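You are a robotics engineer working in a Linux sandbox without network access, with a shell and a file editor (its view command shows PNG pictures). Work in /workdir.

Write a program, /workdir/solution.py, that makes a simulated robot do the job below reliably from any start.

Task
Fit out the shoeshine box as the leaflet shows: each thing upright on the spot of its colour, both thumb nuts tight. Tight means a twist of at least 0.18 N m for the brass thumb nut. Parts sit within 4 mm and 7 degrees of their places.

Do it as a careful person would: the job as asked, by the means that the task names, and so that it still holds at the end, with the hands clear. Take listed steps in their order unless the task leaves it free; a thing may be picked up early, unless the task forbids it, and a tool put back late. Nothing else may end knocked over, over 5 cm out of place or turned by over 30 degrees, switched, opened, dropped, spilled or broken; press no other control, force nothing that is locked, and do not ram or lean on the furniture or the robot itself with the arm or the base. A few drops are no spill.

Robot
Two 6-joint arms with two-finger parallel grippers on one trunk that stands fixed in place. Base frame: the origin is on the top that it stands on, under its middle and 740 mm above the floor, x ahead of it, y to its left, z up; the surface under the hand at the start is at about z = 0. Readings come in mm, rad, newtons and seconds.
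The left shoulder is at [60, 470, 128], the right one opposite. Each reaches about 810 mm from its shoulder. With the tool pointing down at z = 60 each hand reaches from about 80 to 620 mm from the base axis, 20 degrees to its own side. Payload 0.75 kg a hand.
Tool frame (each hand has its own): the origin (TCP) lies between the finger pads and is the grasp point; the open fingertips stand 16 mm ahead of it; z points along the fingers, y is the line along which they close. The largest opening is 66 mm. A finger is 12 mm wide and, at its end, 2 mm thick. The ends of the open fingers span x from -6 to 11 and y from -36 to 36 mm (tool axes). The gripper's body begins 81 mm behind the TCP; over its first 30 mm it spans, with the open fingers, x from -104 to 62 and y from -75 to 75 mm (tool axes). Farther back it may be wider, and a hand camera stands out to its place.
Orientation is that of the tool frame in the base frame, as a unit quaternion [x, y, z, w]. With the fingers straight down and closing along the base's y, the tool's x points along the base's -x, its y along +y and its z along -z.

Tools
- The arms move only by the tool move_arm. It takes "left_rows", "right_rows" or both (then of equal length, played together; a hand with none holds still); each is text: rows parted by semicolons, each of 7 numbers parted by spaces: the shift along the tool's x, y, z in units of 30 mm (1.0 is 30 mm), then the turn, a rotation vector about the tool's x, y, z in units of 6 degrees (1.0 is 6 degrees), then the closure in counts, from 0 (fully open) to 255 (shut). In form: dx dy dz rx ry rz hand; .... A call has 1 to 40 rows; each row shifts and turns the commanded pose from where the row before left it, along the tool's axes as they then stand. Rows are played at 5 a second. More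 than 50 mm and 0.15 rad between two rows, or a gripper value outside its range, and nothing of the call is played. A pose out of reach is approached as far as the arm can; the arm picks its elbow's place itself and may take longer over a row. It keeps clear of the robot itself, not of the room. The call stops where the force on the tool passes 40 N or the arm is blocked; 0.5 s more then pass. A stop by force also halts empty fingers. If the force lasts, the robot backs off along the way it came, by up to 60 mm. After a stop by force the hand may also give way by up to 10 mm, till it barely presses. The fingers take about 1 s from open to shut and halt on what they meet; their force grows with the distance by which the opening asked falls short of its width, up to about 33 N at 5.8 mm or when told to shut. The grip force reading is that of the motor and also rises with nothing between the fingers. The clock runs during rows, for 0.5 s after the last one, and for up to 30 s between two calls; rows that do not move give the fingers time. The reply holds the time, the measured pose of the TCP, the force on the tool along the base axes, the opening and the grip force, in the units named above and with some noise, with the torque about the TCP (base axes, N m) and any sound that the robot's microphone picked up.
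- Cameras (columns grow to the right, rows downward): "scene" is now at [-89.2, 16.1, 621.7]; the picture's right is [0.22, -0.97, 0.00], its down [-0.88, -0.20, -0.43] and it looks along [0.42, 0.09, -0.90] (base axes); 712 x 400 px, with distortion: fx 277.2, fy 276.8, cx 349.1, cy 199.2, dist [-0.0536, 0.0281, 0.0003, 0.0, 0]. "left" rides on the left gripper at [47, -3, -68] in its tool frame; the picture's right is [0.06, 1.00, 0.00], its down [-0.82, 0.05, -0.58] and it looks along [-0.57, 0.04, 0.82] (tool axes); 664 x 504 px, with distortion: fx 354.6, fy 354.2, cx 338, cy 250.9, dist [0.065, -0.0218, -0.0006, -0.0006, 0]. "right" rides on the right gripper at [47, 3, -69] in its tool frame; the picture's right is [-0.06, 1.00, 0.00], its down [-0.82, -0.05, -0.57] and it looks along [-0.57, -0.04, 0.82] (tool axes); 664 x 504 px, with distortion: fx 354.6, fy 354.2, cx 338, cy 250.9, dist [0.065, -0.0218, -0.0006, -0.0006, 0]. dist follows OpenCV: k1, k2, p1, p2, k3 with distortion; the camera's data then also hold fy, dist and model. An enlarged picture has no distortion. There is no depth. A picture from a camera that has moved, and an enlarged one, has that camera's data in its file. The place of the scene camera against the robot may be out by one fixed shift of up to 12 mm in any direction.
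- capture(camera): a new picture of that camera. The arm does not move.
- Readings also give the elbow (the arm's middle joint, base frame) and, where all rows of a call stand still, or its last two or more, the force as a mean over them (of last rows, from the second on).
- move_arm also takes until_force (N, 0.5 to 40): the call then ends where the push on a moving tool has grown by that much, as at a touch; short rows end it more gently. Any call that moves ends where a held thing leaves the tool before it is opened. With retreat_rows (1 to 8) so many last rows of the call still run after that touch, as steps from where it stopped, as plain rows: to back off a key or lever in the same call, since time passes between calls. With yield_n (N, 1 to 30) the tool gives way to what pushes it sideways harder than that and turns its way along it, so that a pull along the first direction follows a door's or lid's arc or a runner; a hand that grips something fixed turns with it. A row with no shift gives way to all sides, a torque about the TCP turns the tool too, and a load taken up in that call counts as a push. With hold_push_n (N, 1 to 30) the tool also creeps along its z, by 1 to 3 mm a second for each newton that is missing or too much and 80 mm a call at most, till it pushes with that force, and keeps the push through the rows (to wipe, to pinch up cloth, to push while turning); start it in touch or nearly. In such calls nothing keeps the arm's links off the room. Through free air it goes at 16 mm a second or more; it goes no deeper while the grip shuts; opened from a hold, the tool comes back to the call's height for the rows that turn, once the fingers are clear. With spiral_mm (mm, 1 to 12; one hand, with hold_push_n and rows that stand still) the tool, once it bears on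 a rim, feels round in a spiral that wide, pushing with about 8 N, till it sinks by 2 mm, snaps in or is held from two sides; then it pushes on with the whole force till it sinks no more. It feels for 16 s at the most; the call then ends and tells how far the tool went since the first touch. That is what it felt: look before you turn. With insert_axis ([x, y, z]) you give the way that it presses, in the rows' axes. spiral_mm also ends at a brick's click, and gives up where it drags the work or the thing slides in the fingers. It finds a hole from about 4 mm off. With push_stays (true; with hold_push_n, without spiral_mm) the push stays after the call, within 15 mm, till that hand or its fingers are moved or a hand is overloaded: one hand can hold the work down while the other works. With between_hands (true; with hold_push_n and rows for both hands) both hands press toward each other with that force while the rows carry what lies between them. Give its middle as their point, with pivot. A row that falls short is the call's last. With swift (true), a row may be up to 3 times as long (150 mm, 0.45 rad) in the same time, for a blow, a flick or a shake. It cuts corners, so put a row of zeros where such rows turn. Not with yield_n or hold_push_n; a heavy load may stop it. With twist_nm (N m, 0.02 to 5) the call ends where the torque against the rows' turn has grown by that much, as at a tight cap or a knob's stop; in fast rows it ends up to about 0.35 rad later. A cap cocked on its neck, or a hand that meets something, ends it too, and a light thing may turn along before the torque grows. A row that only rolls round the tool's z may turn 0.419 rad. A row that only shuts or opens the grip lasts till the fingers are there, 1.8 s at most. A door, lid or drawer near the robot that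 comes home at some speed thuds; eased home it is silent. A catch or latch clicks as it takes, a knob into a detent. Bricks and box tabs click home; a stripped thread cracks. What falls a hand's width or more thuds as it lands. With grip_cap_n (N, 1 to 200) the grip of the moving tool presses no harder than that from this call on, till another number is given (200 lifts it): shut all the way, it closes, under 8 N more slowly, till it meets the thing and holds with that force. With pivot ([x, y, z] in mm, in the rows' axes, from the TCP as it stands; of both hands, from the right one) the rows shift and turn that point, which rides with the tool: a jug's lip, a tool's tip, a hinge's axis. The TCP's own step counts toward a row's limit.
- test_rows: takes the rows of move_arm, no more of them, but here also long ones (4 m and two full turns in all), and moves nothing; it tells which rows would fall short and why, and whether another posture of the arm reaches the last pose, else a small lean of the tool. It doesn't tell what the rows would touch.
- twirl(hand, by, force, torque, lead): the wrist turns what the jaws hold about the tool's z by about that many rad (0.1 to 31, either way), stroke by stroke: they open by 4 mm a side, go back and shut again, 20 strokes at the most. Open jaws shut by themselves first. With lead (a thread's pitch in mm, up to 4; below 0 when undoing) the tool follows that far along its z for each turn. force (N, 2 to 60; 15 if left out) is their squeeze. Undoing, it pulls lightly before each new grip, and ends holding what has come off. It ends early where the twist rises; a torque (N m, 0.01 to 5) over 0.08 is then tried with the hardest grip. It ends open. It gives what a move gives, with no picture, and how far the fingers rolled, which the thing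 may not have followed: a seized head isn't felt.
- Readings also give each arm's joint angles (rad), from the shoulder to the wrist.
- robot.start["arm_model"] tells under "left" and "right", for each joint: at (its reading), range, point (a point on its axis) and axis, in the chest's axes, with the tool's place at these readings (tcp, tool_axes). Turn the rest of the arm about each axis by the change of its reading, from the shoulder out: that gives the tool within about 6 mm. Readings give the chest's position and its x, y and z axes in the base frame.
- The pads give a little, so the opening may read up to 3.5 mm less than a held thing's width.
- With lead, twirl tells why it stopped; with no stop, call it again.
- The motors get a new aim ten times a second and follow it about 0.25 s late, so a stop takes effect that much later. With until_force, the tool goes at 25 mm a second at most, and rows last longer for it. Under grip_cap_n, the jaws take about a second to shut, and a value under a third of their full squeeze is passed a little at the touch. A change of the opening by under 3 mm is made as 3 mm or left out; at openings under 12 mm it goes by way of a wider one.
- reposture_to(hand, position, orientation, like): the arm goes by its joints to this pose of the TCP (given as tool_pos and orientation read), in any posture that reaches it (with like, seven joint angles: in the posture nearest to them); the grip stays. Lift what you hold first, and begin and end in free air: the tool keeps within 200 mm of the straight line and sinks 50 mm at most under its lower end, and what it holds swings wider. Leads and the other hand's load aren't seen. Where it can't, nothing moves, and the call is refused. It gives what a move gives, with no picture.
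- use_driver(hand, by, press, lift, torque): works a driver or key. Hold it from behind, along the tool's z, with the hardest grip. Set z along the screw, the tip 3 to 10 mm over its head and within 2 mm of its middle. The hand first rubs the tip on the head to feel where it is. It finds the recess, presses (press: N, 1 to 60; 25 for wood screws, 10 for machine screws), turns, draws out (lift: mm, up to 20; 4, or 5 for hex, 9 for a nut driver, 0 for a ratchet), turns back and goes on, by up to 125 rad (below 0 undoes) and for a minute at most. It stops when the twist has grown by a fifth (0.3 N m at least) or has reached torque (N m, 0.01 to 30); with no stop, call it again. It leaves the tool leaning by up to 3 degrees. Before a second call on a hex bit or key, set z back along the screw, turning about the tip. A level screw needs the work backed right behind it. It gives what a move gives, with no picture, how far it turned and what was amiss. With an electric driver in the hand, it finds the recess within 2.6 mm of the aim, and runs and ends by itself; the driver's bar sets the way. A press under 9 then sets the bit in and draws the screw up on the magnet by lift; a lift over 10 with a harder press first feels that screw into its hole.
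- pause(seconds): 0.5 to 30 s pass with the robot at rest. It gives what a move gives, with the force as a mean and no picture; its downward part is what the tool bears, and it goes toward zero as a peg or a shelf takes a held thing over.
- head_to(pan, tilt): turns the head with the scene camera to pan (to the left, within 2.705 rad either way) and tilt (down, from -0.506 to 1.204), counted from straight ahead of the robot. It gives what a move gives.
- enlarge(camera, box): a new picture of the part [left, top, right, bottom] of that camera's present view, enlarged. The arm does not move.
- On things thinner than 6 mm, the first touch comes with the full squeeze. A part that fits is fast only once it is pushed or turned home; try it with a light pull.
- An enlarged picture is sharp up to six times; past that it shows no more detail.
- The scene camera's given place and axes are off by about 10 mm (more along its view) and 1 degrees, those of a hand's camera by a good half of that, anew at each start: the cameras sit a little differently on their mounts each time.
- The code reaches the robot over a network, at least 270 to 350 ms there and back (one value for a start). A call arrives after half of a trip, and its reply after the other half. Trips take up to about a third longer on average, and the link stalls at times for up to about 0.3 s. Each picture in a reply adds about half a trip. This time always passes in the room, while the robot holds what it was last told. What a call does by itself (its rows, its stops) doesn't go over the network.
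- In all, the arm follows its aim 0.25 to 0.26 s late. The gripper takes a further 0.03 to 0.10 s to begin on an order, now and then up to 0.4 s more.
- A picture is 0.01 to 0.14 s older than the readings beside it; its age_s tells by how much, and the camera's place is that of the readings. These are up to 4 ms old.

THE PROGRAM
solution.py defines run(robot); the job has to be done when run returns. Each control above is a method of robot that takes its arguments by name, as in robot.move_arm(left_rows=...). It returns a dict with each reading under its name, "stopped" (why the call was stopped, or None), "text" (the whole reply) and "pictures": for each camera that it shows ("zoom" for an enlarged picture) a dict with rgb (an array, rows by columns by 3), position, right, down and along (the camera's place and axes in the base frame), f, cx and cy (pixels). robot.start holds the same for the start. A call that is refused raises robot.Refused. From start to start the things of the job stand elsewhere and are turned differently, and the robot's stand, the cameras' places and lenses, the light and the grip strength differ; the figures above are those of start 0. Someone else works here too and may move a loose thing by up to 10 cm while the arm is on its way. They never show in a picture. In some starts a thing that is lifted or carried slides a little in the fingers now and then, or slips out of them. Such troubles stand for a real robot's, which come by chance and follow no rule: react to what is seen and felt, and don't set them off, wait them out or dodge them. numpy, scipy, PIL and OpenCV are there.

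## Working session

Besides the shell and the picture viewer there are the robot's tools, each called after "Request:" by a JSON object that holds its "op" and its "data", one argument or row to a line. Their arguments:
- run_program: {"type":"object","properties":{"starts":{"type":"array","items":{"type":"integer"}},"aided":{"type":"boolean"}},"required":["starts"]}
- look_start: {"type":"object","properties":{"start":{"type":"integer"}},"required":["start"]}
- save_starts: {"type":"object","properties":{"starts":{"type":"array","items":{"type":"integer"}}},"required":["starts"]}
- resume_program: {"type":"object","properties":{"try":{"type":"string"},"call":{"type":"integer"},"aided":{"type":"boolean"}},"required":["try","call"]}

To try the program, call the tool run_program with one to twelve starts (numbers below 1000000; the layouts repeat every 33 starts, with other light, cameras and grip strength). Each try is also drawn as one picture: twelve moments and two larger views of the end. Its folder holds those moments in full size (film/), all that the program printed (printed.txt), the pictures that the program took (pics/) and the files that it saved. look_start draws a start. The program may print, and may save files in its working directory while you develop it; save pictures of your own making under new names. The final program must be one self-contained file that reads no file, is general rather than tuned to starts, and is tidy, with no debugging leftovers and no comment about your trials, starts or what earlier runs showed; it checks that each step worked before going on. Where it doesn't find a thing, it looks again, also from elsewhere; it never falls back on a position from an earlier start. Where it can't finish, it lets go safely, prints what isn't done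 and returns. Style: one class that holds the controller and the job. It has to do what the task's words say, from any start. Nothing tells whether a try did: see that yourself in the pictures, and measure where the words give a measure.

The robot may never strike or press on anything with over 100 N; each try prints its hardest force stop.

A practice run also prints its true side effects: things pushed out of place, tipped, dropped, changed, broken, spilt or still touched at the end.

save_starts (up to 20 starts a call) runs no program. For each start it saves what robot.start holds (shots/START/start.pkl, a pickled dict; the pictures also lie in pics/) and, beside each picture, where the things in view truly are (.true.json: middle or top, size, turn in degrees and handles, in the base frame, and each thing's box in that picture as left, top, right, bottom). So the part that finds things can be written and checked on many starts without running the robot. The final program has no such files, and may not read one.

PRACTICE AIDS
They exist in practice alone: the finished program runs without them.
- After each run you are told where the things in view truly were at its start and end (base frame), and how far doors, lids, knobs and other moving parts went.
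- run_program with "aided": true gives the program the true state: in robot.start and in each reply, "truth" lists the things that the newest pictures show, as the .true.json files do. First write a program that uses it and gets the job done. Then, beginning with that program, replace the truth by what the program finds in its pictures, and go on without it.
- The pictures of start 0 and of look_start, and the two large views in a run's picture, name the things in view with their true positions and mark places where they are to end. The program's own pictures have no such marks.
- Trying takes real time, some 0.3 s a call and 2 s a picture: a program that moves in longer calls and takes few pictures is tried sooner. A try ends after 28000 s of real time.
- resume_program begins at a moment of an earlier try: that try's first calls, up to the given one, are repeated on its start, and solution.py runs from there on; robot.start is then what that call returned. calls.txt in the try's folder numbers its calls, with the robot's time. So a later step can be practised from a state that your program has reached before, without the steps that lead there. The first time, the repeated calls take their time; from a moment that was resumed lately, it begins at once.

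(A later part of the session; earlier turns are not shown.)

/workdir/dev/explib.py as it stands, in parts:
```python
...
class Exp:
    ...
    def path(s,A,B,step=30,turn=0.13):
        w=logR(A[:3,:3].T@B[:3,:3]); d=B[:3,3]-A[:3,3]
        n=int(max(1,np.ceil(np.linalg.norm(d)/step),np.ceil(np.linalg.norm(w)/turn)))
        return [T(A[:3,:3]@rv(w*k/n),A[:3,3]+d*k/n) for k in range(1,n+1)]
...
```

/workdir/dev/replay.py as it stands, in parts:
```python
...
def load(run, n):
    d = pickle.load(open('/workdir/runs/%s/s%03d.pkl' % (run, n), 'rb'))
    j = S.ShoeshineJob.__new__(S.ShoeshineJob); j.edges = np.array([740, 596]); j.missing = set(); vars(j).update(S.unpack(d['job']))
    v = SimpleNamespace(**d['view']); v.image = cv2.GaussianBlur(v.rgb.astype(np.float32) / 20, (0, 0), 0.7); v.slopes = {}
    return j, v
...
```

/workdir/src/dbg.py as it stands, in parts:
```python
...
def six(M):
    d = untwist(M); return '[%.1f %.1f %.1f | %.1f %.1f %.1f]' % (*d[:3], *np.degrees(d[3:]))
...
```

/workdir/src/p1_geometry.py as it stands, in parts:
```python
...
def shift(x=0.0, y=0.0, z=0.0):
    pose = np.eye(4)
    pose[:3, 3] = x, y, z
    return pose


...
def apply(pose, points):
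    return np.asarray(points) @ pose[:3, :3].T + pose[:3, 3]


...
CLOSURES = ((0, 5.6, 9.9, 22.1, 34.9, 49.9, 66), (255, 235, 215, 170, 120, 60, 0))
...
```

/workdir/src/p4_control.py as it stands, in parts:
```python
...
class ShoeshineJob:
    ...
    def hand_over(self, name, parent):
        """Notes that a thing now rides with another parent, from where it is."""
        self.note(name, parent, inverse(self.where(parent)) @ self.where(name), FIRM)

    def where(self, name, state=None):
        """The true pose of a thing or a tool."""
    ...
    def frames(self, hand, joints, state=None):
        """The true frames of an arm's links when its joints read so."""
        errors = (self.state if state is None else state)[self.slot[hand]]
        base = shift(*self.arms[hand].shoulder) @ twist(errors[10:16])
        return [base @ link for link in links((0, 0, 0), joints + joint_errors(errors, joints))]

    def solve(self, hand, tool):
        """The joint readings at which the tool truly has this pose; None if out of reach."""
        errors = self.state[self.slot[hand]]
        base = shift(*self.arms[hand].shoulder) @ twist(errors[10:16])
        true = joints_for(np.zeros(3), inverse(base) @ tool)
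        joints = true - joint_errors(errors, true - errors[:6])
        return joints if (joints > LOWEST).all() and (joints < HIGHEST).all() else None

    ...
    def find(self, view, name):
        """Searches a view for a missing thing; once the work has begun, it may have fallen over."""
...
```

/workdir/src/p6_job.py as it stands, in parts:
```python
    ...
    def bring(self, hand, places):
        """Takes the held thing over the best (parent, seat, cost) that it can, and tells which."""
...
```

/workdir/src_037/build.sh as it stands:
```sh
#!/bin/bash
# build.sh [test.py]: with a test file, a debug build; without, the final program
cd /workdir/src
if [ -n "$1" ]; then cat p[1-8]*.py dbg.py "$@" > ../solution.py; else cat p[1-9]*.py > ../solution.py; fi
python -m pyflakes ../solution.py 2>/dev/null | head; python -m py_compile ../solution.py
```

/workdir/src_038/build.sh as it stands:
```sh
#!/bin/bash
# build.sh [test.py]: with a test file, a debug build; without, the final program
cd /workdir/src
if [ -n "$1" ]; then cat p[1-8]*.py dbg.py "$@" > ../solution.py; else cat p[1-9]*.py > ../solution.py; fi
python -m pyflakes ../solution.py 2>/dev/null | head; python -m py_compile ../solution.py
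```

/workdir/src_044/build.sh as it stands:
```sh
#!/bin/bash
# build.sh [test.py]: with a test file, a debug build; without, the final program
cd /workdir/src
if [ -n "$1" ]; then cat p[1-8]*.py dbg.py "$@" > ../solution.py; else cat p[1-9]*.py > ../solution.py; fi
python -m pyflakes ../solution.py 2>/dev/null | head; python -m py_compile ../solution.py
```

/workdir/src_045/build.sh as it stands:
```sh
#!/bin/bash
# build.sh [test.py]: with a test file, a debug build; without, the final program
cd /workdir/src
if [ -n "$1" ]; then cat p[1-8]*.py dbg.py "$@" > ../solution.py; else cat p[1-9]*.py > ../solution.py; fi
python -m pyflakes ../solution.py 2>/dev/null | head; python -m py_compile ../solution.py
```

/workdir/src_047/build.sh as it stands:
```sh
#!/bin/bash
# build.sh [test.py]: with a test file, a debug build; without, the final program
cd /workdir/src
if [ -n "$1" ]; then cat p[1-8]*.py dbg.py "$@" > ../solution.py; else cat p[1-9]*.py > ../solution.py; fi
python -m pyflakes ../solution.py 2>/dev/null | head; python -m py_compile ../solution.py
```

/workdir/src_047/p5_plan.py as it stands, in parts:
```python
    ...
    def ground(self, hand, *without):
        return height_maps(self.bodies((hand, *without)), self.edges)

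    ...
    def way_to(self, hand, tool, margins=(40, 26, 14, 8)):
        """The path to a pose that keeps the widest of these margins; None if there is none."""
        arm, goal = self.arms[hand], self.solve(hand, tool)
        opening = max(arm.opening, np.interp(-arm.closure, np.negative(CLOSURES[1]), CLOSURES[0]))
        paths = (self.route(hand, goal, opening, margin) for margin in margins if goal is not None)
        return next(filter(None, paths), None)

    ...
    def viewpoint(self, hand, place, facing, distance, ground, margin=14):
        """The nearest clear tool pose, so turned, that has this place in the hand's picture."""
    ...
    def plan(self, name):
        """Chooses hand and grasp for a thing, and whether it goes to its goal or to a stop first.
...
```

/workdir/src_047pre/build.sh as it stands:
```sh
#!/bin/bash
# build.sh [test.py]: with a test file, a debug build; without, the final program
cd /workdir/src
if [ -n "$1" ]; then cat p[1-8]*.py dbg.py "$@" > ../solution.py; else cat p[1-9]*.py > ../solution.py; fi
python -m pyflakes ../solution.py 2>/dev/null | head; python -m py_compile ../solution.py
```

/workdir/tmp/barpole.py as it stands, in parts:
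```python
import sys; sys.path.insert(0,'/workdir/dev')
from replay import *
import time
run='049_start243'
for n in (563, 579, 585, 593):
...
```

```bash
cd /workdir; for r in 232:580 245:433; do f=runs/049_start${r%:*}/log.txt; n=$(grep -n "TROUBLE ${r#*:}" $f | cut -d: -f1); sed -n "$((n-9)),$((n+22))p" $f | cut -c1-170; echo; done
```

```text
   567 scene sees box: True  0.87 n801 s0.4  // 0.87 n799 s0.2 [0.1 -0.0 0.0 | -0.0 -0.0 -0.0]  OFF 3.7 -4.0 -0.8 yaw -0.2
== 567 t1400 PLAN bar right cost 1.3 direct True grasp [-59.9 0.0 20.8 | 0.0 160.5 0.0]
   569 right sees bar: True  0.97 n164 s1.7 [-1.4 0.7 0.4 | 0.0 0.0 -0.1]  OFF 2.9 -4.9 -0.4 yaw -0.1
  570 opening 44.0 -> 45.0 force 0.0
   572 right sees bar: True  0.94 n192 s0.7   OFF 2.8 -5.1 -0.3 yaw -0.0
  574 align 1.9/0.9(2) 0.3/-1.1(2)
  578 lower True 0.3/26.9(2) 0.7/15.2(2) 0.6/6.5(2) 0.4/2.0(1) 1.0/0.0(2) f [-0.2, -0.3, 1.9]
  579 opening 0.0 -> 31.2 force 28.1
580 move_arm STOP stopped in row 5 (right hand): the held thing left the tool; the commanded pose is now the measured one stopped in row 5 (right hand): the held thing le
TROUBLE 580 the right hand fell short: stopped in row 5 (right hand): the held thing left the tool; the commanded pose is now the measured one
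RECOVER 580
  581 opening 6.0 -> 6.0 force 0.1
  583 opening 66.0 -> 65.4 force 0.2
RECOVER 585
   588 scene seeks bar/0: 0.89@152,4 0.66@152,56 0.66@148,-28 0.55@148,-64 0.53@156,92
      guesses 1.89  |  1.00 n348 s1.2 
   589 scene seeks bar/1: 0.92@144,4 0.90@148,4 0.72@144,-28 0.71@144,36 0.70@156,-28
      guesses   |  0.46 n353 s1.2  // 0.47 n344 s0.4 [ // 0.28 n353 s2.0 [ // 0.26 n353 s2.4 [ // 0.37 n342 s3.1 [
   594 scene seeks bar/2: 0.90@160,4 0.88@144,4 0.68@160,-28 0.68@156,44 0.66@144,-28
      guesses 1.56  |  0.53 n348 s1.7 [ // 0.68 n348 s1.2 [
   596 scene sees bar: True  1.00 n348 s1.2   OFF 3.6 -3.7 -0.5 yaw -0.5
   597 scene sees box: True  0.87 n801 s0.3  // 0.87 n800 s0.2 [0.1 -0.0 0.0 | -0.0 -0.0 -0.0]  OFF 3.7 -4.0 -0.8 yaw -0.2
== 597 t1444 PLAN bar left cost 1.4 direct True grasp [59.9 -0.0 20.8 | -177.4 0.0 30.5]
   599 left sees bar: True  0.94 n158 s3.8 [1.6 -0.1 1.3 | -0.0 0.1 0.0]  OFF 3.8 -1.7 -0.4 yaw -0.5
  600 opening 44.0 -> 44.7 force 0.0
   602 left sees bar: True  1.00 n183 s1.9 [1.7 0.0 0.5 | -0.0 0.0 -0.0]  OFF 3.8 -0.0 -0.2 yaw -0.5
  603 align 0.5/0.7(4)
  608 lower True 0.5/28.7(4) 1.2/16.2(2) 0.6/7.0(3) 0.4/3.0(2) 0.7/1.0(3) 1.3/-0.9(3) f [0.3, -0.2, 3.0]
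  609 opening 0.0 -> 31.2 force 28.2
   611 left sees bar: True  0.97 n219 s2.4 [-0.3 -1.2 -0.6 | 0.0 1.0 -0.2]  OFF 3.4 -0.5 -0.8 yaw -0.0
  in hand [59.0 -0.2 5.2 | -29.0 -0.1 -177.4] opening 31.2
   613 left sees bar: True  0.89 n216 s0.8  // 0.89 n217 s0.4 [0.7 -0.1 -0.3 | -0.1 0.1 0.0] // 0.56 n153 s2.6 [6.6 -0.6 -2.1 | 1.0 -6.9 2.5]  OFF 3.0 -1.3 0.5 yaw -0.2

   421 scene sees box: True  0.90 n737 s0.4   OFF -3.8 2.1 -0.6 yaw -0.2
== 421 t1032 PLAN black jar right cost 1.1 direct True grasp [2.8 4.9 56.7 | 84.4 -146.2 9.3]
   423 right sees black jar: True  0.95 n38 s0.9   OFF -2.1 1.8 -0.2
  424 opening 56.6 -> 57.0 force 0.1
   426 right sees black jar: True  1.00 n40 s1.5   OFF -2.1 1.7 0.2
  427 align 1.0/0.8(2)
  431 lower True 1.0/23.4(2) 0.7/11.1(2) 0.7/5.0(2) 1.1/1.0(2) 0.9/-0.0(3) f [0.4, 0.0, 3.0]
  432 opening 0.0 -> 44.1 force 26.0
433 move_arm STOP stopped in row 5 (right hand): the held thing left the tool; the commanded pose is now the measured one stopped in row 5 (right hand): the held thing le
TROUBLE 433 the right hand fell short: stopped in row 5 (right hand): the held thing left the tool; the commanded pose is now the measured one
RECOVER 433
  434 opening 15.8 -> 16.1 force 0.1
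  436 opening 66.0 -> 66.0 force 0.0
   441 scene seeks black jar/0: 0.98@136,-316 0.66@0,-620 0.50@-20,568 0.49@-64,-640 0.41@680,244
      guesses 1.83  |  0.85 n74 s1.7 [4
   442 scene seeks black jar/1: 0.98@144,-324 0.77@152,-324 0.77@144,-332 0.74@160,-340 0.68@152,-344
      guesses   |  0.41 n93 s0.9  // 0.32 n95 s4.1 [- // 0.23 n95 s3.5 [- // 0.43 n77 s5.1 [2 // 0.16 n80 s2.3 [2
   447 scene sees black jar: True  0.85 n74 s1.7 [4.9 -2.9 -0.2 | -0.1 -0.0 0.0]  OFF -2.2 1.1 -0.2
   448 scene sees box: True  0.90 n898 s0.4   OFF -3.8 2.0 -0.6 yaw -0.2
== 448 t1072 PLAN black jar right cost 1.2 direct True grasp [0.5 1.8 58.0 | -104.7 136.5 8.9]
   450 right sees black jar: True  0.91 n64 s2.6 [-0.7 0.2 -0.7 | 0.1 0.0 0.0]  OFF -2.7 1.3 -0.3
  451 opening 56.6 -> 57.0 force 0.1
   453 right sees black jar: True  0.90 n75 s1.8 [0.1 0.9 -0.1 | 0.1 -0.0 -0.0] // 0.85 n74 s1.2 [0.1 1.0 -0.2 | 0.1 0.0 0.0]  OFF -2.6 2.0 -0.4
  455 align 1.5/0.2(2) 0.5/-0.2(3)
  459 lower True 0.5/22.4(3) 0.7/10.0(4) 0.6/3.7(4) 0.6/1.4(3) 0.7/-1.2(0) f [-0.6, -1.4, 0.2]
  460 opening 0.0 -> 44.1 force 25.9
   462 right sees black jar: True  0.87 n97 s2.6 [0.6 0.7 -0.1 | 0.9 -0.4 -0.0] // 0.88 n98 s1.5 [0.6 0.7 -0.1 | 1.1 -0.4 0.0] // 0.89 n97 s0.7 [0.6 0.7 -0.1 | 1.1 -0.5 0
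  in hand [0.4 0.2 40.5 | 6.3 -8.1 75.0] opening 44.1
   465 right sees black jar: True  0.86 n94 s0.9  // 0.88 n94 s0.6 [0.7 0.6 -0.4 | 0.2 -0.6 -0.0] // 0.42 n92 s3.0 [1.3 -8.6 8.5 | 0.3 -0.6 -0.1]  OFF -3.7 2.5 -1.0
  in hand [0.4 0.2 40.5 | 6.3 -8.1 75.0] opening 44.1
   465 right sees box: True  0.91 n140 s1.1   OFF -3.7 2.3 -0.6 yaw -0.2
   466 scene sees box: True  0.94 n610 s0.5   OFF -3.7 2.3 -0.6 yaw -0.2
```

```bash
cd /workdir; cat > tmp/barpole2.py <<'E'
import sys; sys.path.insert(0,'/workdir/dev')
from replay import *
import time
run='049_start243'
j,v = load(run,563); j.overview=v
j.zoom=lambda *n: load(run,569)[1]
j.missing.add('bar'); j.find(v,'bar')
p=j.plan('bar'); h=p.hand; arm=j.arms[h]
facing=j.where('bar')@p.grasp; facing[:3,3]=0
place=apply(j.where('bar'),(0,0,11))
t=j.viewpoint(h,place,facing,190,j.ground(h)); print('view',t is not None and six(t), t is not None and len(j.way_to(h,t) or []))
if t is not None: arm.joints=j.solve(h,t)
arm.closure=int(np.interp(44,*CLOSURES)); arm.opening=44
w=j.way_to(h,shift(z=42)@j.where('bar')@p.grasp,(14,8,4)); print('approach',w and len(w))
arm.joints=j.solve(h,j.where('bar')@p.grasp); j.hand_over('bar',h); arm.held='bar'; arm.opening=31; arm.closure=255
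arm.joints=j.solve(h,shift(z=32)@j.where(h))
def follow(hand,path):
    for q in path[::2]: print(np.round(j.frames(hand,q)[2][:3,3]),end=' ')
j.follow=follow
print(j.bring(h,p.places)[0])
E
python tmp/barpole2.py
```

```text
view [65.8 -60.3 118.7 | -88.3 -144.0 -9.6] 44
approach 6
[ 79. -93.  70.] [ 79. -93. 108.] [ 79. -93. 147.] [ 79. -93. 185.] [ 79. -93. 224.] [ 79. -93. 262.] [ 79. -93. 301.] [ 95. -84. 295.] [128. -69. 284.] [163. -57. 271.] [200. -49. 257.] [239. -44. 242.] [278. -44. 226.] [318. -48. 209.] [339. -51. 201.] box
```

```bash
cd /workdir; src/build.sh; awk 'length>100' solution.py | wc -l; wc -l solution.py; grep -n -i -E "truth|debug|open\(|pickle|trial|start [0-9]" solution.py | head; rm -rf src_050; cp -r src src_050; cp solution.py src_050/solution_final.py; md5sum solution.py
```

```text
0
2094 solution.py
00eefc84b2772fa5ec79b0a08d00e60d  solution.py
```

Request:
{"op": "run_program", "data": {
  "starts": [1000,1001,1002,1003,1004,1005,1006,1007,1008,1009,1010,1011]
}}

```text
start 1000: the program ran to its end; ended at 1948 s after 788 calls; force stops 0; side effects: none; picture: runs/050_start1000/film.png
truly, at the start (base frame, mm): shoeshine box middle [337.0, -67.0, 74.0], turned -89.0 degrees; long divider middle [221.0, 264.0, 34.0], turned -85.0 degrees; short divider middle [151.0, 258.0, 34.0], turned -85.0 degrees; short divider middle [186.0, 261.0, 34.0], turned -85.0 degrees; blue cleaner bottle middle [316.0, -408.0, 48.0], turned -170.0 degrees; white whitener bottle middle [184.0, -264.0, 48.0], turned 138.0 degrees; yellow dauber brush middle [319.0, -252.0, 39.0], turned 134.0 degrees; black cream jar middle [472.0, -187.0, 28.0], turned 86.0 degrees; red cream jar middle [458.0, -96.0, 28.0], turned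 174.0 degrees; green cream jar middle [462.0, -381.0, 28.0], turned -161.0 degrees; bridge bar middle [185.0, -26.0, 12.0], turned -81.0 degrees; green footrest middle [355.0, 268.0, 11.0], turned -68.0 degrees; brass thumb nut middle [238.0, -378.0, 8.0], turned 8.0 degrees; brass thumb nut middle [388.0, -297.0, 8.0], turned -108.0 degrees; wooden divider holder middle [186.0, 261.0, 13.0], turned -85.0 degrees; leaflet middle [624.0, -64.0, 133.0], turned -93.0 degrees
truly, at the end (base frame, mm): shoeshine box middle [336.0, -69.0, 74.0], turned -89.0 degrees; long divider middle [336.0, -68.0, 33.0], turned -89.0 degrees; short divider middle [336.0, -30.0, 33.0], turned 1.0 degrees; short divider middle [337.0, -107.0, 33.0], turned 1.0 degrees; blue cleaner bottle middle [370.0, 9.0, 59.0], turned -110.0 degrees; white whitener bottle middle [372.0, -69.0, 59.0], turned 110.0 degrees; yellow dauber brush middle [371.0, -147.0, 50.0], turned 167.0 degrees; black cream jar middle [300.0, 9.0, 39.0], turned 117.0 degrees; red cream jar middle [302.0, -70.0, 39.0], turned 160.0 degrees; green cream jar middle [303.0, -149.0, 39.0], turned -85.0 degrees; bridge bar middle [337.0, -69.0, 133.0], turned -89.0 degrees; green footrest middle [337.0, -69.0, 145.0], turned -89.0 degrees; brass thumb nut middle [338.0, -195.0, 142.0], turned 5.0 degrees; brass thumb nut middle [334.0, 57.0, 142.0], turned -96.0 degrees; wooden divider holder middle [178.0, 263.0, 13.0], turned -85.0 degrees
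Setback: the left hand has no clear way
The box is fitted out.

start 1001: the program ran to its end; ended at 2048 s after 870 calls; force stops 0; side effects: none; picture: runs/050_start1001/film.png
truly, at the start (base frame, mm): shoeshine box middle [340.0, 79.0, 74.0], turned -89.0 degrees; long divider middle [326.0, 342.0, 34.0], turned -113.0 degrees; short divider middle [262.0, 369.0, 34.0], turned -113.0 degrees; short divider middle [294.0, 355.0, 34.0], turned -113.0 degrees; blue cleaner bottle middle [185.0, -155.0, 48.0], turned -100.0 degrees; white whitener bottle middle [206.0, -321.0, 48.0], turned -128.0 degrees; yellow dauber brush middle [365.0, -259.0, 39.0], turned 88.0 degrees; black cream jar middle [379.0, -371.0, 28.0], turned 12.0 degrees; red cream jar middle [109.0, 73.0, 28.0], turned -109.0 degrees; green cream jar middle [557.0, -354.0, 28.0], turned -14.0 degrees; bridge bar middle [63.0, 252.0, 12.0], turned 129.0 degrees; green footrest middle [468.0, 202.0, 11.0], turned -89.0 degrees; brass thumb nut middle [455.0, -259.0, 8.0], turned 168.0 degrees; brass thumb nut middle [274.0, -103.0, 8.0], turned 14.0 degrees; leaflet middle [629.0, 163.0, 133.0], turned -92.0 degrees; wooden divider holder middle [294.0, 355.0, 13.0], turned -113.0 degrees
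truly, at the end (base frame, mm): shoeshine box middle [337.0, 80.0, 74.0], turned -90.0 degrees; long divider middle [337.0, 80.0, 33.0], turned 90.0 degrees; short divider middle [338.0, 119.0, 33.0], turned -180.0 degrees; short divider middle [337.0, 41.0, 33.0], turned 0.0 degrees; blue cleaner bottle middle [372.0, 160.0, 59.0], turned 48.0 degrees; white whitener bottle middle [372.0, 80.0, 59.0], turned -7.0 degrees; yellow dauber brush middle [374.0, 2.0, 50.0], turned 149.0 degrees; black cream jar middle [303.0, 159.0, 39.0], turned -167.0 degrees; red cream jar middle [303.0, 78.0, 39.0], turned -93.0 degrees; green cream jar middle [303.0, 0.0, 39.0], turned -44.0 degrees; bridge bar middle [338.0, 81.0, 133.0], turned 90.0 degrees; green footrest middle [338.0, 80.0, 145.0], turned -89.0 degrees; brass thumb nut middle [336.0, 206.0, 142.0], turned -176.0 degrees; brass thumb nut middle [338.0, -46.0, 142.0], turned 107.0 degrees; wooden divider holder middle [281.0, 359.0, 13.0], turned -112.0 degrees
Setback: the short divider 1 has turned in the fingers
Setback: the right hand fell short: stopped in row 5 (right hand): the held thing left the tool; the commanded pose is now the measured one
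Setback: the left arm stopped on its way: stopped in row 6 (left hand): the held thing left the tool; the commanded pose is now the measured one
The box is fitted out.

start 1002: the program ran to its end; ended at 2109 s after 910 calls; force stops 0; side effects: none; picture: runs/050_start1002/film.png
truly, at the start (base frame, mm): shoeshine box middle [337.0, -31.0, 74.0], turned -92.0 degrees; long divider middle [228.0, 232.0, 34.0], turned -110.0 degrees; short divider middle [162.0, 256.0, 34.0], turned -110.0 degrees; short divider middle [195.0, 244.0, 34.0], turned -110.0 degrees; blue cleaner bottle middle [327.0, -272.0, 48.0], turned 136.0 degrees; white whitener bottle middle [321.0, -521.0, 48.0], turned -122.0 degrees; yellow dauber brush middle [395.0, -286.0, 39.0], turned 55.0 degrees; black cream jar middle [114.0, -239.0, 28.0], turned 108.0 degrees; red cream jar middle [460.0, -105.0, 28.0], turned 104.0 degrees; green cream jar middle [202.0, -334.0, 28.0], turned -57.0 degrees; bridge bar middle [152.0, -38.0, 12.0], turned -63.0 degrees; green footrest middle [370.0, 310.0, 11.0], turned 123.0 degrees; brass thumb nut middle [347.0, -426.0, 8.0], turned 174.0 degrees; brass thumb nut middle [533.0, -352.0, 8.0], turned 18.0 degrees; wooden divider holder middle [195.0, 244.0, 13.0], turned -110.0 degrees
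truly, at the end (base frame, mm): shoeshine box middle [334.0, -30.0, 74.0], turned -91.0 degrees; long divider middle [334.0, -30.0, 33.0], turned -91.0 degrees; short divider middle [335.0, 9.0, 33.0], turned -1.0 degrees; short divider middle [334.0, -69.0, 33.0], turned -1.0 degrees; blue cleaner bottle middle [371.0, 49.0, 59.0], turned -166.0 degrees; white whitener bottle middle [369.0, -31.0, 59.0], turned -47.0 degrees; yellow dauber brush middle [367.0, -110.0, 50.0], turned 146.0 degrees; black cream jar middle [302.0, 49.0, 39.0], turned -116.0 degrees; red cream jar middle [299.0, -30.0, 39.0], turned 119.0 degrees; green cream jar middle [298.0, -109.0, 39.0], turned -132.0 degrees; bridge bar middle [334.0, -29.0, 133.0], turned -91.0 degrees; green footrest middle [334.0, -30.0, 145.0], turned -91.0 degrees; brass thumb nut middle [336.0, 96.0, 142.0], turned -176.0 degrees; brass thumb nut middle [332.0, -156.0, 142.0], turned 117.0 degrees; wooden divider holder middle [186.0, 250.0, 13.0], turned -109.0 degrees
Setback: the black jar is not where it was
The box is fitted out.

start 1003: the program ran to its end; ended at 2035 s after 840 calls; force stops 0; side effects: none; picture: runs/050_start1003/film.png
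truly, at the start (base frame, mm): shoeshine box middle [350.0, 85.0, 74.0], turned -95.0 degrees; long divider middle [237.0, 366.0, 34.0], turned -61.0 degrees; short divider middle [176.0, 331.0, 34.0], turned -61.0 degrees; short divider middle [207.0, 348.0, 34.0], turned -61.0 degrees; blue cleaner bottle middle [376.0, -193.0, 48.0], turned 176.0 degrees; white whitener bottle middle [373.0, -106.0, 48.0], turned 10.0 degrees; yellow dauber brush middle [233.0, -389.0, 39.0], turned -33.0 degrees; black cream jar middle [454.0, -242.0, 28.0], turned 171.0 degrees; red cream jar middle [148.0, -80.0, 28.0], turned -85.0 degrees; green cream jar middle [275.0, -223.0, 28.0], turned -14.0 degrees; bridge bar middle [218.0, 108.0, 12.0], turned -87.0 degrees; green footrest middle [407.0, 333.0, 11.0], turned 140.0 degrees; brass thumb nut middle [153.0, -281.0, 8.0], turned -131.0 degrees; brass thumb nut middle [549.0, -376.0, 8.0], turned 150.0 degrees; leaflet middle [605.0, 137.0, 133.0], turned -90.0 degrees; wooden divider holder middle [207.0, 348.0, 13.0], turned -61.0 degrees
truly, at the end (base frame, mm): shoeshine box middle [350.0, 84.0, 74.0], turned -95.0 degrees; long divider middle [350.0, 84.0, 33.0], turned -95.0 degrees; short divider middle [354.0, 123.0, 33.0], turned -5.0 degrees; short divider middle [347.0, 45.0, 33.0], turned -5.0 degrees; blue cleaner bottle middle [393.0, 159.0, 59.0], turned 156.0 degrees; white whitener bottle middle [386.0, 83.0, 59.0], turned -55.0 degrees; yellow dauber brush middle [378.0, 2.0, 50.0], turned 22.0 degrees; black cream jar middle [323.0, 167.0, 39.0], turned -119.0 degrees; red cream jar middle [316.0, 86.0, 39.0], turned -75.0 degrees; green cream jar middle [308.0, 9.0, 39.0], turned 131.0 degrees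; bridge bar middle [351.0, 84.0, 133.0], turned -95.0 degrees; green footrest middle [351.0, 84.0, 145.0], turned -95.0 degrees; brass thumb nut middle [338.0, -41.0, 142.0], turned -35.0 degrees; brass thumb nut middle [361.0, 210.0, 142.0], turned -167.0 degrees; wooden divider holder middle [202.0, 349.0, 13.0], turned -63.0 degrees
Setback: the short divider 2 has turned in the fingers
The box is fitted out.

start 1004: the program ran to its end; ended at 1959 s after 812 calls; force stops 0; side effects: none; picture: runs/050_start1004/film.png
truly, at the start (base frame, mm): shoeshine box middle [325.0, -41.0, 74.0], turned -91.0 degrees; long divider middle [373.0, 230.0, 34.0], turned -85.0 degrees; short divider middle [303.0, 223.0, 34.0], turned -85.0 degrees; short divider middle [338.0, 226.0, 34.0], turned -85.0 degrees; blue cleaner bottle middle [428.0, -263.0, 48.0], turned -124.0 degrees; white whitener bottle middle [345.0, -318.0, 48.0], turned -86.0 degrees; yellow dauber brush middle [541.0, -367.0, 39.0], turned 124.0 degrees; black cream jar middle [148.0, -319.0, 28.0], turned -175.0 degrees; red cream jar middle [328.0, -406.0, 28.0], turned -36.0 degrees; green cream jar middle [280.0, -248.0, 28.0], turned -18.0 degrees; bridge bar middle [214.0, -30.0, 12.0], turned -90.0 degrees; green footrest middle [488.0, 289.0, 11.0], turned -57.0 degrees; brass thumb nut middle [179.0, -453.0, 8.0], turned 38.0 degrees; brass thumb nut middle [152.0, -29.0, 8.0], turned -83.0 degrees; wooden divider holder middle [338.0, 226.0, 13.0], turned -85.0 degrees; leaflet middle [617.0, -30.0, 133.0], turned -90.0 degrees
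truly, at the end (base frame, mm): shoeshine box middle [320.0, -40.0, 74.0], turned -88.0 degrees; long divider middle [320.0, -40.0, 33.0], turned -88.0 degrees; short divider middle [321.0, -79.0, 33.0], turned 2.0 degrees; short divider middle [318.0, -1.0, 33.0], turned 2.0 degrees; blue cleaner bottle middle [353.0, 40.0, 59.0], turned -94.0 degrees; white whitener bottle middle [356.0, -39.0, 59.0], turned -55.0 degrees; yellow dauber brush middle [357.0, -119.0, 50.0], turned -159.0 degrees; black cream jar middle [283.0, 39.0, 39.0], turned -23.0 degrees; red cream jar middle [286.0, -41.0, 39.0], turned -18.0 degrees; green cream jar middle [288.0, -121.0, 39.0], turned -90.0 degrees; bridge bar middle [321.0, -39.0, 133.0], turned -88.0 degrees; green footrest middle [321.0, -40.0, 145.0], turned -88.0 degrees; brass thumb nut middle [324.0, -166.0, 142.0], turned 80.0 degrees; brass thumb nut middle [316.0, 86.0, 142.0], turned -69.0 degrees; wooden divider holder middle [325.0, 230.0, 13.0], turned -84.0 degrees
The box is fitted out.

start 1005: the program ran to its end; ended at 2285 s after 933 calls; force stops 0; side effects: none; picture: runs/050_start1005/film.png
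truly, at the start (base frame, mm): shoeshine box middle [333.0, 47.0, 74.0], turned 178.0 degrees; long divider middle [259.0, 290.0, 34.0], turned -67.0 degrees; short divider middle [194.0, 263.0, 34.0], turned -67.0 degrees; short divider middle [227.0, 276.0, 34.0], turned -67.0 degrees; blue cleaner bottle middle [518.0, -377.0, 48.0], turned -62.0 degrees; white whitener bottle middle [432.0, -320.0, 48.0], turned -79.0 degrees; yellow dauber brush middle [421.0, -162.0, 39.0], turned -161.0 degrees; black cream jar middle [278.0, -296.0, 28.0], turned 141.0 degrees; red cream jar middle [216.0, -463.0, 28.0], turned 110.0 degrees; green cream jar middle [405.0, -432.0, 28.0], turned 81.0 degrees; bridge bar middle [120.0, -116.0, 12.0], turned 90.0 degrees; green footrest middle [418.0, 300.0, 11.0], turned -119.0 degrees; brass thumb nut middle [372.0, -237.0, 8.0], turned 105.0 degrees; brass thumb nut middle [237.0, -90.0, 8.0], turned 31.0 degrees; wooden divider holder middle [227.0, 276.0, 13.0], turned -67.0 degrees; leaflet middle [622.0, -13.0, 133.0], turned -92.0 degrees
truly, at the end (base frame, mm): shoeshine box middle [310.0, 65.0, 74.0], turned -166.0 degrees; long divider middle [311.0, 65.0, 33.0], turned 14.0 degrees; short divider middle [348.0, 75.0, 33.0], turned -76.0 degrees; short divider middle [272.0, 55.0, 33.0], turned -76.0 degrees; blue cleaner bottle middle [396.0, 52.0, 59.0], turned -2.0 degrees; white whitener bottle middle [318.0, 32.0, 59.0], turned -22.0 degrees; yellow dauber brush middle [243.0, 12.0, 50.0], turned -43.0 degrees; black cream jar middle [379.0, 117.0, 39.0], turned -101.0 degrees; red cream jar middle [302.0, 100.0, 39.0], turned 15.0 degrees; green cream jar middle [225.0, 78.0, 39.0], turned 169.0 degrees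; bridge bar middle [310.0, 65.0, 133.0], turned -166.0 degrees; green footrest middle [310.0, 65.0, 145.0], turned -166.0 degrees; brass thumb nut middle [433.0, 95.0, 142.0], turned -30.0 degrees; brass thumb nut middle [188.0, 35.0, 142.0], turned -73.0 degrees; wooden divider holder middle [225.0, 276.0, 13.0], turned -66.0 degrees
The box is fitted out.

start 1006: the program ran to its end; ended at 1792 s after 781 calls; force stops 0; side effects: none; picture: runs/050_start1006/film.png
truly, at the start (base frame, mm): shoeshine box middle [378.0, 54.0, 74.0], turned -106.0 degrees; long divider middle [320.0, 398.0, 34.0], turned -89.0 degrees; short divider middle [250.0, 396.0, 34.0], turned -89.0 degrees; short divider middle [285.0, 397.0, 34.0], turned -89.0 degrees; blue cleaner bottle middle [311.0, -171.0, 48.0], turned -8.0 degrees; white whitener bottle middle [397.0, -176.0, 48.0], turned 102.0 degrees; yellow dauber brush middle [234.0, -250.0, 39.0], turned 90.0 degrees; black cream jar middle [125.0, -218.0, 28.0], turned -28.0 degrees; red cream jar middle [128.0, -305.0, 28.0], turned 87.0 degrees; green cream jar middle [358.0, -310.0, 28.0], turned -88.0 degrees; bridge bar middle [97.0, 133.0, 12.0], turned 87.0 degrees; green footrest middle [426.0, 324.0, 11.0], turned 85.0 degrees; brass thumb nut middle [216.0, 187.0, 8.0], turned -58.0 degrees; brass thumb nut middle [192.0, -47.0, 8.0], turned 91.0 degrees; leaflet middle [621.0, 40.0, 133.0], turned -91.0 degrees; wooden divider holder middle [285.0, 397.0, 13.0], turned -89.0 degrees
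truly, at the end (base frame, mm): shoeshine box middle [377.0, 56.0, 74.0], turned -105.0 degrees; long divider middle [377.0, 57.0, 33.0], turned -105.0 degrees; short divider middle [367.0, 19.0, 33.0], turned -15.0 degrees; short divider middle [388.0, 94.0, 33.0], turned -15.0 degrees; blue cleaner bottle middle [432.0, 125.0, 59.0], turned 37.0 degrees; white whitener bottle middle [411.0, 48.0, 59.0], turned 88.0 degrees; yellow dauber brush middle [390.0, -30.0, 50.0], turned 105.0 degrees; black cream jar middle [363.0, 143.0, 39.0], turned 78.0 degrees; red cream jar middle [343.0, 64.0, 39.0], turned -152.0 degrees; green cream jar middle [323.0, -12.0, 39.0], turned 63.0 degrees; bridge bar middle [377.0, 55.0, 133.0], turned 75.0 degrees; green footrest middle [377.0, 56.0, 145.0], turned -104.0 degrees; brass thumb nut middle [410.0, 178.0, 142.0], turned -48.0 degrees; brass thumb nut middle [345.0, -65.0, 142.0], turned 34.0 degrees; wooden divider holder middle [272.0, 397.0, 13.0], turned -89.0 degrees
The box is fitted out.

start 1007: the program ran to its end; ended at 4588 s after 1787 calls; force stops 0; side effects: none; picture: runs/050_start1007/film.png
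truly, at the start (base frame, mm): shoeshine box middle [403.0, 83.0, 74.0], turned -97.0 degrees; long divider middle [307.0, 353.0, 34.0], turned -110.0 degrees; short divider middle [241.0, 377.0, 34.0], turned -110.0 degrees; short divider middle [274.0, 365.0, 34.0], turned -110.0 degrees; blue cleaner bottle middle [469.0, -357.0, 48.0], turned -153.0 degrees; white whitener bottle middle [220.0, -150.0, 48.0], turned 121.0 degrees; yellow dauber brush middle [258.0, -214.0, 39.0], turned 6.0 degrees; black cream jar middle [303.0, -136.0, 28.0], turned 0.0 degrees; red cream jar middle [429.0, -140.0, 28.0], turned 1.0 degrees; green cream jar middle [135.0, -352.0, 28.0], turned -153.0 degrees; bridge bar middle [172.0, 95.0, 12.0], turned -95.0 degrees; green footrest middle [433.0, 335.0, 11.0], turned 105.0 degrees; brass thumb nut middle [470.0, -255.0, 8.0], turned 2.0 degrees; brass thumb nut middle [130.0, -128.0, 8.0], turned -50.0 degrees; leaflet middle [617.0, 70.0, 133.0], turned -90.0 degrees; wooden divider holder middle [274.0, 365.0, 13.0], turned -110.0 degrees
truly, at the end (base frame, mm): shoeshine box middle [337.0, 112.0, 74.0], turned -97.0 degrees; long divider middle [337.0, 113.0, 33.0], turned -97.0 degrees; short divider middle [163.0, -92.0, 10.0], turned 103.0 degrees; short divider middle [333.0, 73.0, 33.0], turned -7.0 degrees; blue cleaner bottle middle [469.0, -357.0, 48.0], turned -153.0 degrees; white whitener bottle middle [220.0, -150.0, 48.0], turned 121.0 degrees; yellow dauber brush middle [258.0, -214.0, 39.0], turned 6.0 degrees; black cream jar middle [303.0, -136.0, 28.0], turned 0.0 degrees; red cream jar middle [429.0, -140.0, 28.0], turned 1.0 degrees; green cream jar middle [135.0, -352.0, 28.0], turned -153.0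 degrees; bridge bar middle [175.0, 97.0, 12.0], turned -94.0 degrees; green footrest middle [433.0, 335.0, 11.0], turned 105.0 degrees; brass thumb nut middle [470.0, -255.0, 8.0], turned 2.0 degrees; brass thumb nut middle [125.0, -127.0, 8.0], turned -55.0 degrees; wooden divider holder middle [298.0, 355.0, 13.0], turned -110.0 degrees
Setback: the short divider 2 has turned in the fingers
Setback: the short divider 2 does not go in
Setback: the short divider 2 does not go in
Setback: the short divider 2 does not go in
Setback: the short divider 2 does not go in
Setback: the short divider 2 does not go in
Setback: the short divider 2 has turned in the fingers
Setback: the short divider 2 has turned in the fingers
Setback: the short divider 2 does not go in
Setback: the short divider 2 has turned in the fingers
Setback: no hand can bring the short divider 2 to its place
Setback: the short divider 2 is not where it was
Not done: short divider 2, brush, white bottle, blue bottle, green jar, red jar, black jar, bar, nut 1, nut 2, footrest

start 1008: the program ran to its end; ended at 1808 s after 779 calls; force stops 0; side effects: none; picture: runs/050_start1008/film.png
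truly, at the start (base frame, mm): shoeshine box middle [320.0, -60.0, 74.0], turned -95.0 degrees; long divider middle [272.0, 300.0, 34.0], turned -87.0 degrees; short divider middle [202.0, 296.0, 34.0], turned -87.0 degrees; short divider middle [237.0, 298.0, 34.0], turned -87.0 degrees; blue cleaner bottle middle [396.0, -473.0, 48.0], turned 44.0 degrees; white whitener bottle middle [331.0, -272.0, 48.0], turned -91.0 degrees; yellow dauber brush middle [289.0, -342.0, 39.0], turned -70.0 degrees; black cream jar middle [224.0, -311.0, 28.0], turned -102.0 degrees; red cream jar middle [10.0, -265.0, 28.0], turned 93.0 degrees; green cream jar middle [319.0, -446.0, 28.0], turned -104.0 degrees; bridge bar middle [111.0, -23.0, 12.0], turned -86.0 degrees; green footrest middle [394.0, 245.0, 11.0], turned -127.0 degrees; brass thumb nut middle [521.0, -333.0, 8.0], turned 37.0 degrees; brass thumb nut middle [459.0, -51.0, 8.0], turned 41.0 degrees; wooden divider holder middle [237.0, 298.0, 13.0], turned -87.0 degrees
truly, at the end (base frame, mm): shoeshine box middle [318.0, -59.0, 74.0], turned -94.0 degrees; long divider middle [318.0, -58.0, 33.0], turned -94.0 degrees; short divider middle [321.0, -20.0, 33.0], turned -4.0 degrees; short divider middle [315.0, -97.0, 33.0], turned -4.0 degrees; blue cleaner bottle middle [357.0, 17.0, 59.0], turned 114.0 degrees; white whitener bottle middle [352.0, -60.0, 59.0], turned -96.0 degrees; yellow dauber brush middle [347.0, -140.0, 50.0], turned -44.0 degrees; black cream jar middle [289.0, 24.0, 39.0], turned -123.0 degrees; red cream jar middle [283.0, -56.0, 39.0], turned 29.0 degrees; green cream jar middle [276.0, -135.0, 39.0], turned 44.0 degrees; bridge bar middle [318.0, -58.0, 133.0], turned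 -94.0 degrees; green footrest middle [318.0, -59.0, 145.0], turned -94.0 degrees; brass thumb nut middle [327.0, 67.0, 142.0], turned 150.0 degrees; brass thumb nut middle [308.0, -184.0, 142.0], turned 168.0 degrees; wooden divider holder middle [229.0, 299.0, 13.0], turned -87.0 degrees
The box is fitted out.

start 1009: the program ran to its end; ended at 1860 s after 802 calls; force stops 0; side effects: none; picture: runs/050_start1009/film.png
truly, at the start (base frame, mm): shoeshine box middle [334.0, 91.0, 74.0], turned -89.0 degrees; long divider middle [276.0, 410.0, 34.0], turned -89.0 degrees; short divider middle [206.0, 408.0, 34.0], turned -89.0 degrees; short divider middle [241.0, 409.0, 34.0], turned -89.0 degrees; blue cleaner bottle middle [495.0, -304.0, 48.0], turned 164.0 degrees; white whitener bottle middle [130.0, -20.0, 48.0], turned -30.0 degrees; yellow dauber brush middle [446.0, -83.0, 39.0], turned 169.0 degrees; black cream jar middle [491.0, -163.0, 28.0], turned -89.0 degrees; red cream jar middle [252.0, -413.0, 28.0], turned -25.0 degrees; green cream jar middle [162.0, -240.0, 28.0], turned 120.0 degrees; bridge bar middle [209.0, 124.0, 12.0], turned 84.0 degrees; green footrest middle [404.0, 461.0, 11.0], turned -156.0 degrees; brass thumb nut middle [407.0, -230.0, 8.0], turned -98.0 degrees; brass thumb nut middle [105.0, -164.0, 8.0], turned 54.0 degrees; leaflet middle [614.0, 94.0, 133.0], turned -86.0 degrees; wooden divider holder middle [241.0, 409.0, 13.0], turned -89.0 degrees
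truly, at the end (base frame, mm): shoeshine box middle [332.0, 91.0, 74.0], turned -89.0 degrees; long divider middle [332.0, 91.0, 33.0], turned -89.0 degrees; short divider middle [332.0, 129.0, 33.0], turned -179.0 degrees; short divider middle [332.0, 52.0, 33.0], turned 1.0 degrees; blue cleaner bottle middle [365.0, 170.0, 59.0], turned -168.0 degrees; white whitener bottle middle [366.0, 92.0, 59.0], turned -47.0 degrees; yellow dauber brush middle [368.0, 13.0, 50.0], turned -159.0 degrees; black cream jar middle [294.0, 170.0, 39.0], turned 13.0 degrees; red cream jar middle [296.0, 90.0, 39.0], turned 127.0 degrees; green cream jar middle [299.0, 11.0, 39.0], turned -134.0 degrees; bridge bar middle [331.0, 90.0, 133.0], turned 91.0 degrees; green footrest middle [332.0, 90.0, 145.0], turned -89.0 degrees; brass thumb nut middle [329.0, 217.0, 142.0], turned -114.0 degrees; brass thumb nut middle [334.0, -35.0, 142.0], turned 111.0 degrees; wooden divider holder middle [226.0, 410.0, 13.0], turned -88.0 degrees
Setback: the red jar is not where it was
The box is fitted out.

start 1010: the program ran to its end; ended at 1951 s after 830 calls; force stops 0; side effects: none; picture: runs/050_start1010/film.png
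truly, at the start (base frame, mm): shoeshine box middle [395.0, -44.0, 74.0], turned -99.0 degrees; long divider middle [363.0, 307.0, 34.0], turned -80.0 degrees; short divider middle [295.0, 294.0, 34.0], turned -80.0 degrees; short divider middle [329.0, 300.0, 34.0], turned -80.0 degrees; blue cleaner bottle middle [412.0, -245.0, 48.0], turned -50.0 degrees; white whitener bottle middle [249.0, -83.0, 48.0], turned 164.0 degrees; yellow dauber brush middle [419.0, -356.0, 39.0], turned -30.0 degrees; black cream jar middle [375.0, -465.0, 28.0], turned -58.0 degrees; red cream jar middle [233.0, -250.0, 28.0], turned 142.0 degrees; green cream jar middle [220.0, -423.0, 28.0], turned 27.0 degrees; bridge bar middle [130.0, -120.0, 12.0], turned 78.0 degrees; green footrest middle [186.0, 353.0, 11.0], turned -74.0 degrees; brass thumb nut middle [244.0, 100.0, 8.0], turned -108.0 degrees; brass thumb nut middle [310.0, -367.0, 8.0], turned 179.0 degrees; wooden divider holder middle [329.0, 300.0, 13.0], turned -80.0 degrees; leaflet middle [625.0, -33.0, 133.0], turned -91.0 degrees
truly, at the end (base frame, mm): shoeshine box middle [393.0, -43.0, 74.0], turned -97.0 degrees; long divider middle [393.0, -43.0, 33.0], turned 83.0 degrees; short divider middle [388.0, -82.0, 33.0], turned -7.0 degrees; short divider middle [398.0, -5.0, 33.0], turned -7.0 degrees; blue cleaner bottle middle [439.0, 31.0, 59.0], turned -86.0 degrees; white whitener bottle middle [429.0, -47.0, 59.0], turned 171.0 degrees; yellow dauber brush middle [419.0, -128.0, 50.0], turned 38.0 degrees; black cream jar middle [369.0, 39.0, 39.0], turned 9.0 degrees; red cream jar middle [358.0, -40.0, 39.0], turned 151.0 degrees; green cream jar middle [348.0, -118.0, 39.0], turned 155.0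 degrees; bridge bar middle [393.0, -43.0, 133.0], turned 83.0 degrees; green footrest middle [393.0, -43.0, 145.0], turned -97.0 degrees; brass thumb nut middle [409.0, 82.0, 142.0], turned 97.0 degrees; brass thumb nut middle [378.0, -168.0, 142.0], turned 172.0 degrees; wooden divider holder middle [314.0, 301.0, 13.0], turned -79.0 degrees
Setback: the footrest has turned in the fingers
The box is fitted out.

start 1011: the program ran to its end; ended at 1867 s after 791 calls; force stops 0; side effects: none; picture: runs/050_start1011/film.png
truly, at the start (base frame, mm): shoeshine box middle [323.0, 42.0, 74.0], turned -90.0 degrees; long divider middle [252.0, 340.0, 34.0], turned -100.0 degrees; short divider middle [183.0, 352.0, 34.0], turned -100.0 degrees; short divider middle [217.0, 346.0, 34.0], turned -100.0 degrees; blue cleaner bottle middle [481.0, -284.0, 48.0], turned 153.0 degrees; white whitener bottle middle [364.0, -334.0, 48.0], turned 134.0 degrees; yellow dauber brush middle [398.0, -144.0, 39.0], turned -45.0 degrees; black cream jar middle [215.0, -356.0, 28.0], turned 101.0 degrees; red cream jar middle [114.0, -96.0, 28.0], turned -167.0 degrees; green cream jar middle [299.0, -171.0, 28.0], turned -65.0 degrees; bridge bar middle [197.0, -44.0, 12.0], turned -94.0 degrees; green footrest middle [408.0, 255.0, 11.0], turned 176.0 degrees; brass thumb nut middle [193.0, -294.0, 8.0], turned 5.0 degrees; brass thumb nut middle [487.0, -350.0, 8.0], turned 132.0 degrees; wooden divider holder middle [217.0, 346.0, 13.0], turned -100.0 degrees; leaflet middle [626.0, 36.0, 133.0], turned -88.0 degrees
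truly, at the end (base frame, mm): shoeshine box middle [320.0, 40.0, 74.0], turned -91.0 degrees; long divider middle [320.0, 40.0, 33.0], turned -91.0 degrees; short divider middle [321.0, 79.0, 33.0], turned 179.0 degrees; short divider middle [319.0, 1.0, 33.0], turned -1.0 degrees; blue cleaner bottle middle [355.0, 117.0, 59.0], turned 135.0 degrees; white whitener bottle middle [354.0, 39.0, 59.0], turned 177.0 degrees; yellow dauber brush middle [352.0, -39.0, 50.0], turned 44.0 degrees; black cream jar middle [284.0, 120.0, 39.0], turned -57.0 degrees; red cream jar middle [286.0, 41.0, 39.0], turned -123.0 degrees; green cream jar middle [284.0, -39.0, 39.0], turned -161.0 degrees; bridge bar middle [320.0, 39.0, 133.0], turned -91.0 degrees; green footrest middle [320.0, 40.0, 145.0], turned -91.0 degrees; brass thumb nut middle [317.0, -86.0, 142.0], turned -11.0 degrees; brass thumb nut middle [322.0, 166.0, 142.0], turned 138.0 degrees; wooden divider holder middle [206.0, 350.0, 13.0], turned -99.0 degrees
Setback: the right arm stopped on its way: stopped in row 7 (right hand): the held thing left the tool; the commanded pose is now the measured one
Setback: the black jar is not where it was
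The box is fitted out.
```

```bash
cd /workdir; md5sum solution.py; ls runs/050_start1007 | head; ls runs/050_start1007/pics | wc -l; head -c 600 runs/050_start1007/calls.txt; echo; sed -n 100,135p runs/050_start1007/calls.txt | cut -c1-150
```

```text
00eefc84b2772fa5ec79b0a08d00e60d  solution.py
calls.txt
film
film.png
pics
printed.txt
solution.py
1566
1 6.7 s move_arm
2 12.0 s move_arm
3 13.4 s head_to
4 13.9 s capture
5 15.3 s enlarge
6 16.9 s enlarge
7 18.6 s enlarge
8 19.9 s enlarge
9 21.4 s enlarge
10 22.1 s enlarge
11 23.1 s enlarge
12 24.1 s enlarge
13 25.0 s enlarge
14 25.9 s enlarge
15 26.8 s enlarge
16 27.8 s enlarge
17 28.8 s enlarge
18 29.7 s enlarge
19 36.2 s move_arm
20 36.6 s capture
21 40.9 s move_arm
22 41.3 s capture
23 47.2 s move_arm
24 47.7 s capture
25 53.2 s move_arm
26 58.3 s move_arm
27 58.6 s capture
28 64.6 s move_arm
29 64.9 s capture
30 71.0 s move_arm
31 71.4 s capture
32 77.5 s move_arm
33 77.9 s capture
34 84.
100 245.0 s move_arm
101 245.5 s capture
102 246.4 s enlarge
103 252.5 s move_arm
104 258.3 s move_arm
105 261.8 s move_arm
106 265.3 s move_arm
107 265.6 s capture
108 266.6 s enlarge
109 272.6 s move_arm
110 276.5 s move_arm
111 277.0 s capture
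112 278.1 s enlarge
113 284.1 s move_arm
114 287.6 s move_arm
115 288.0 s capture
116 289.0 s enlarge
117 292.7 s move_arm
118 296.2 s move_arm
119 299.6 s move_arm
120 300.9 s move_arm
121 302.2 s move_arm
122 303.7 s move_arm
123 305.4 s move_arm
124 310.1 s move_arm
125 310.5 s capture
126 311.3 s enlarge
127 311.9 s capture
128 312.6 s enlarge
129 313.5 s enlarge
130 323.0 s move_arm
131 324.7 s move_arm
132 325.1 s capture
133 327.5 s move_arm
134 329.9 s move_arm
135 330.3 s capture
```

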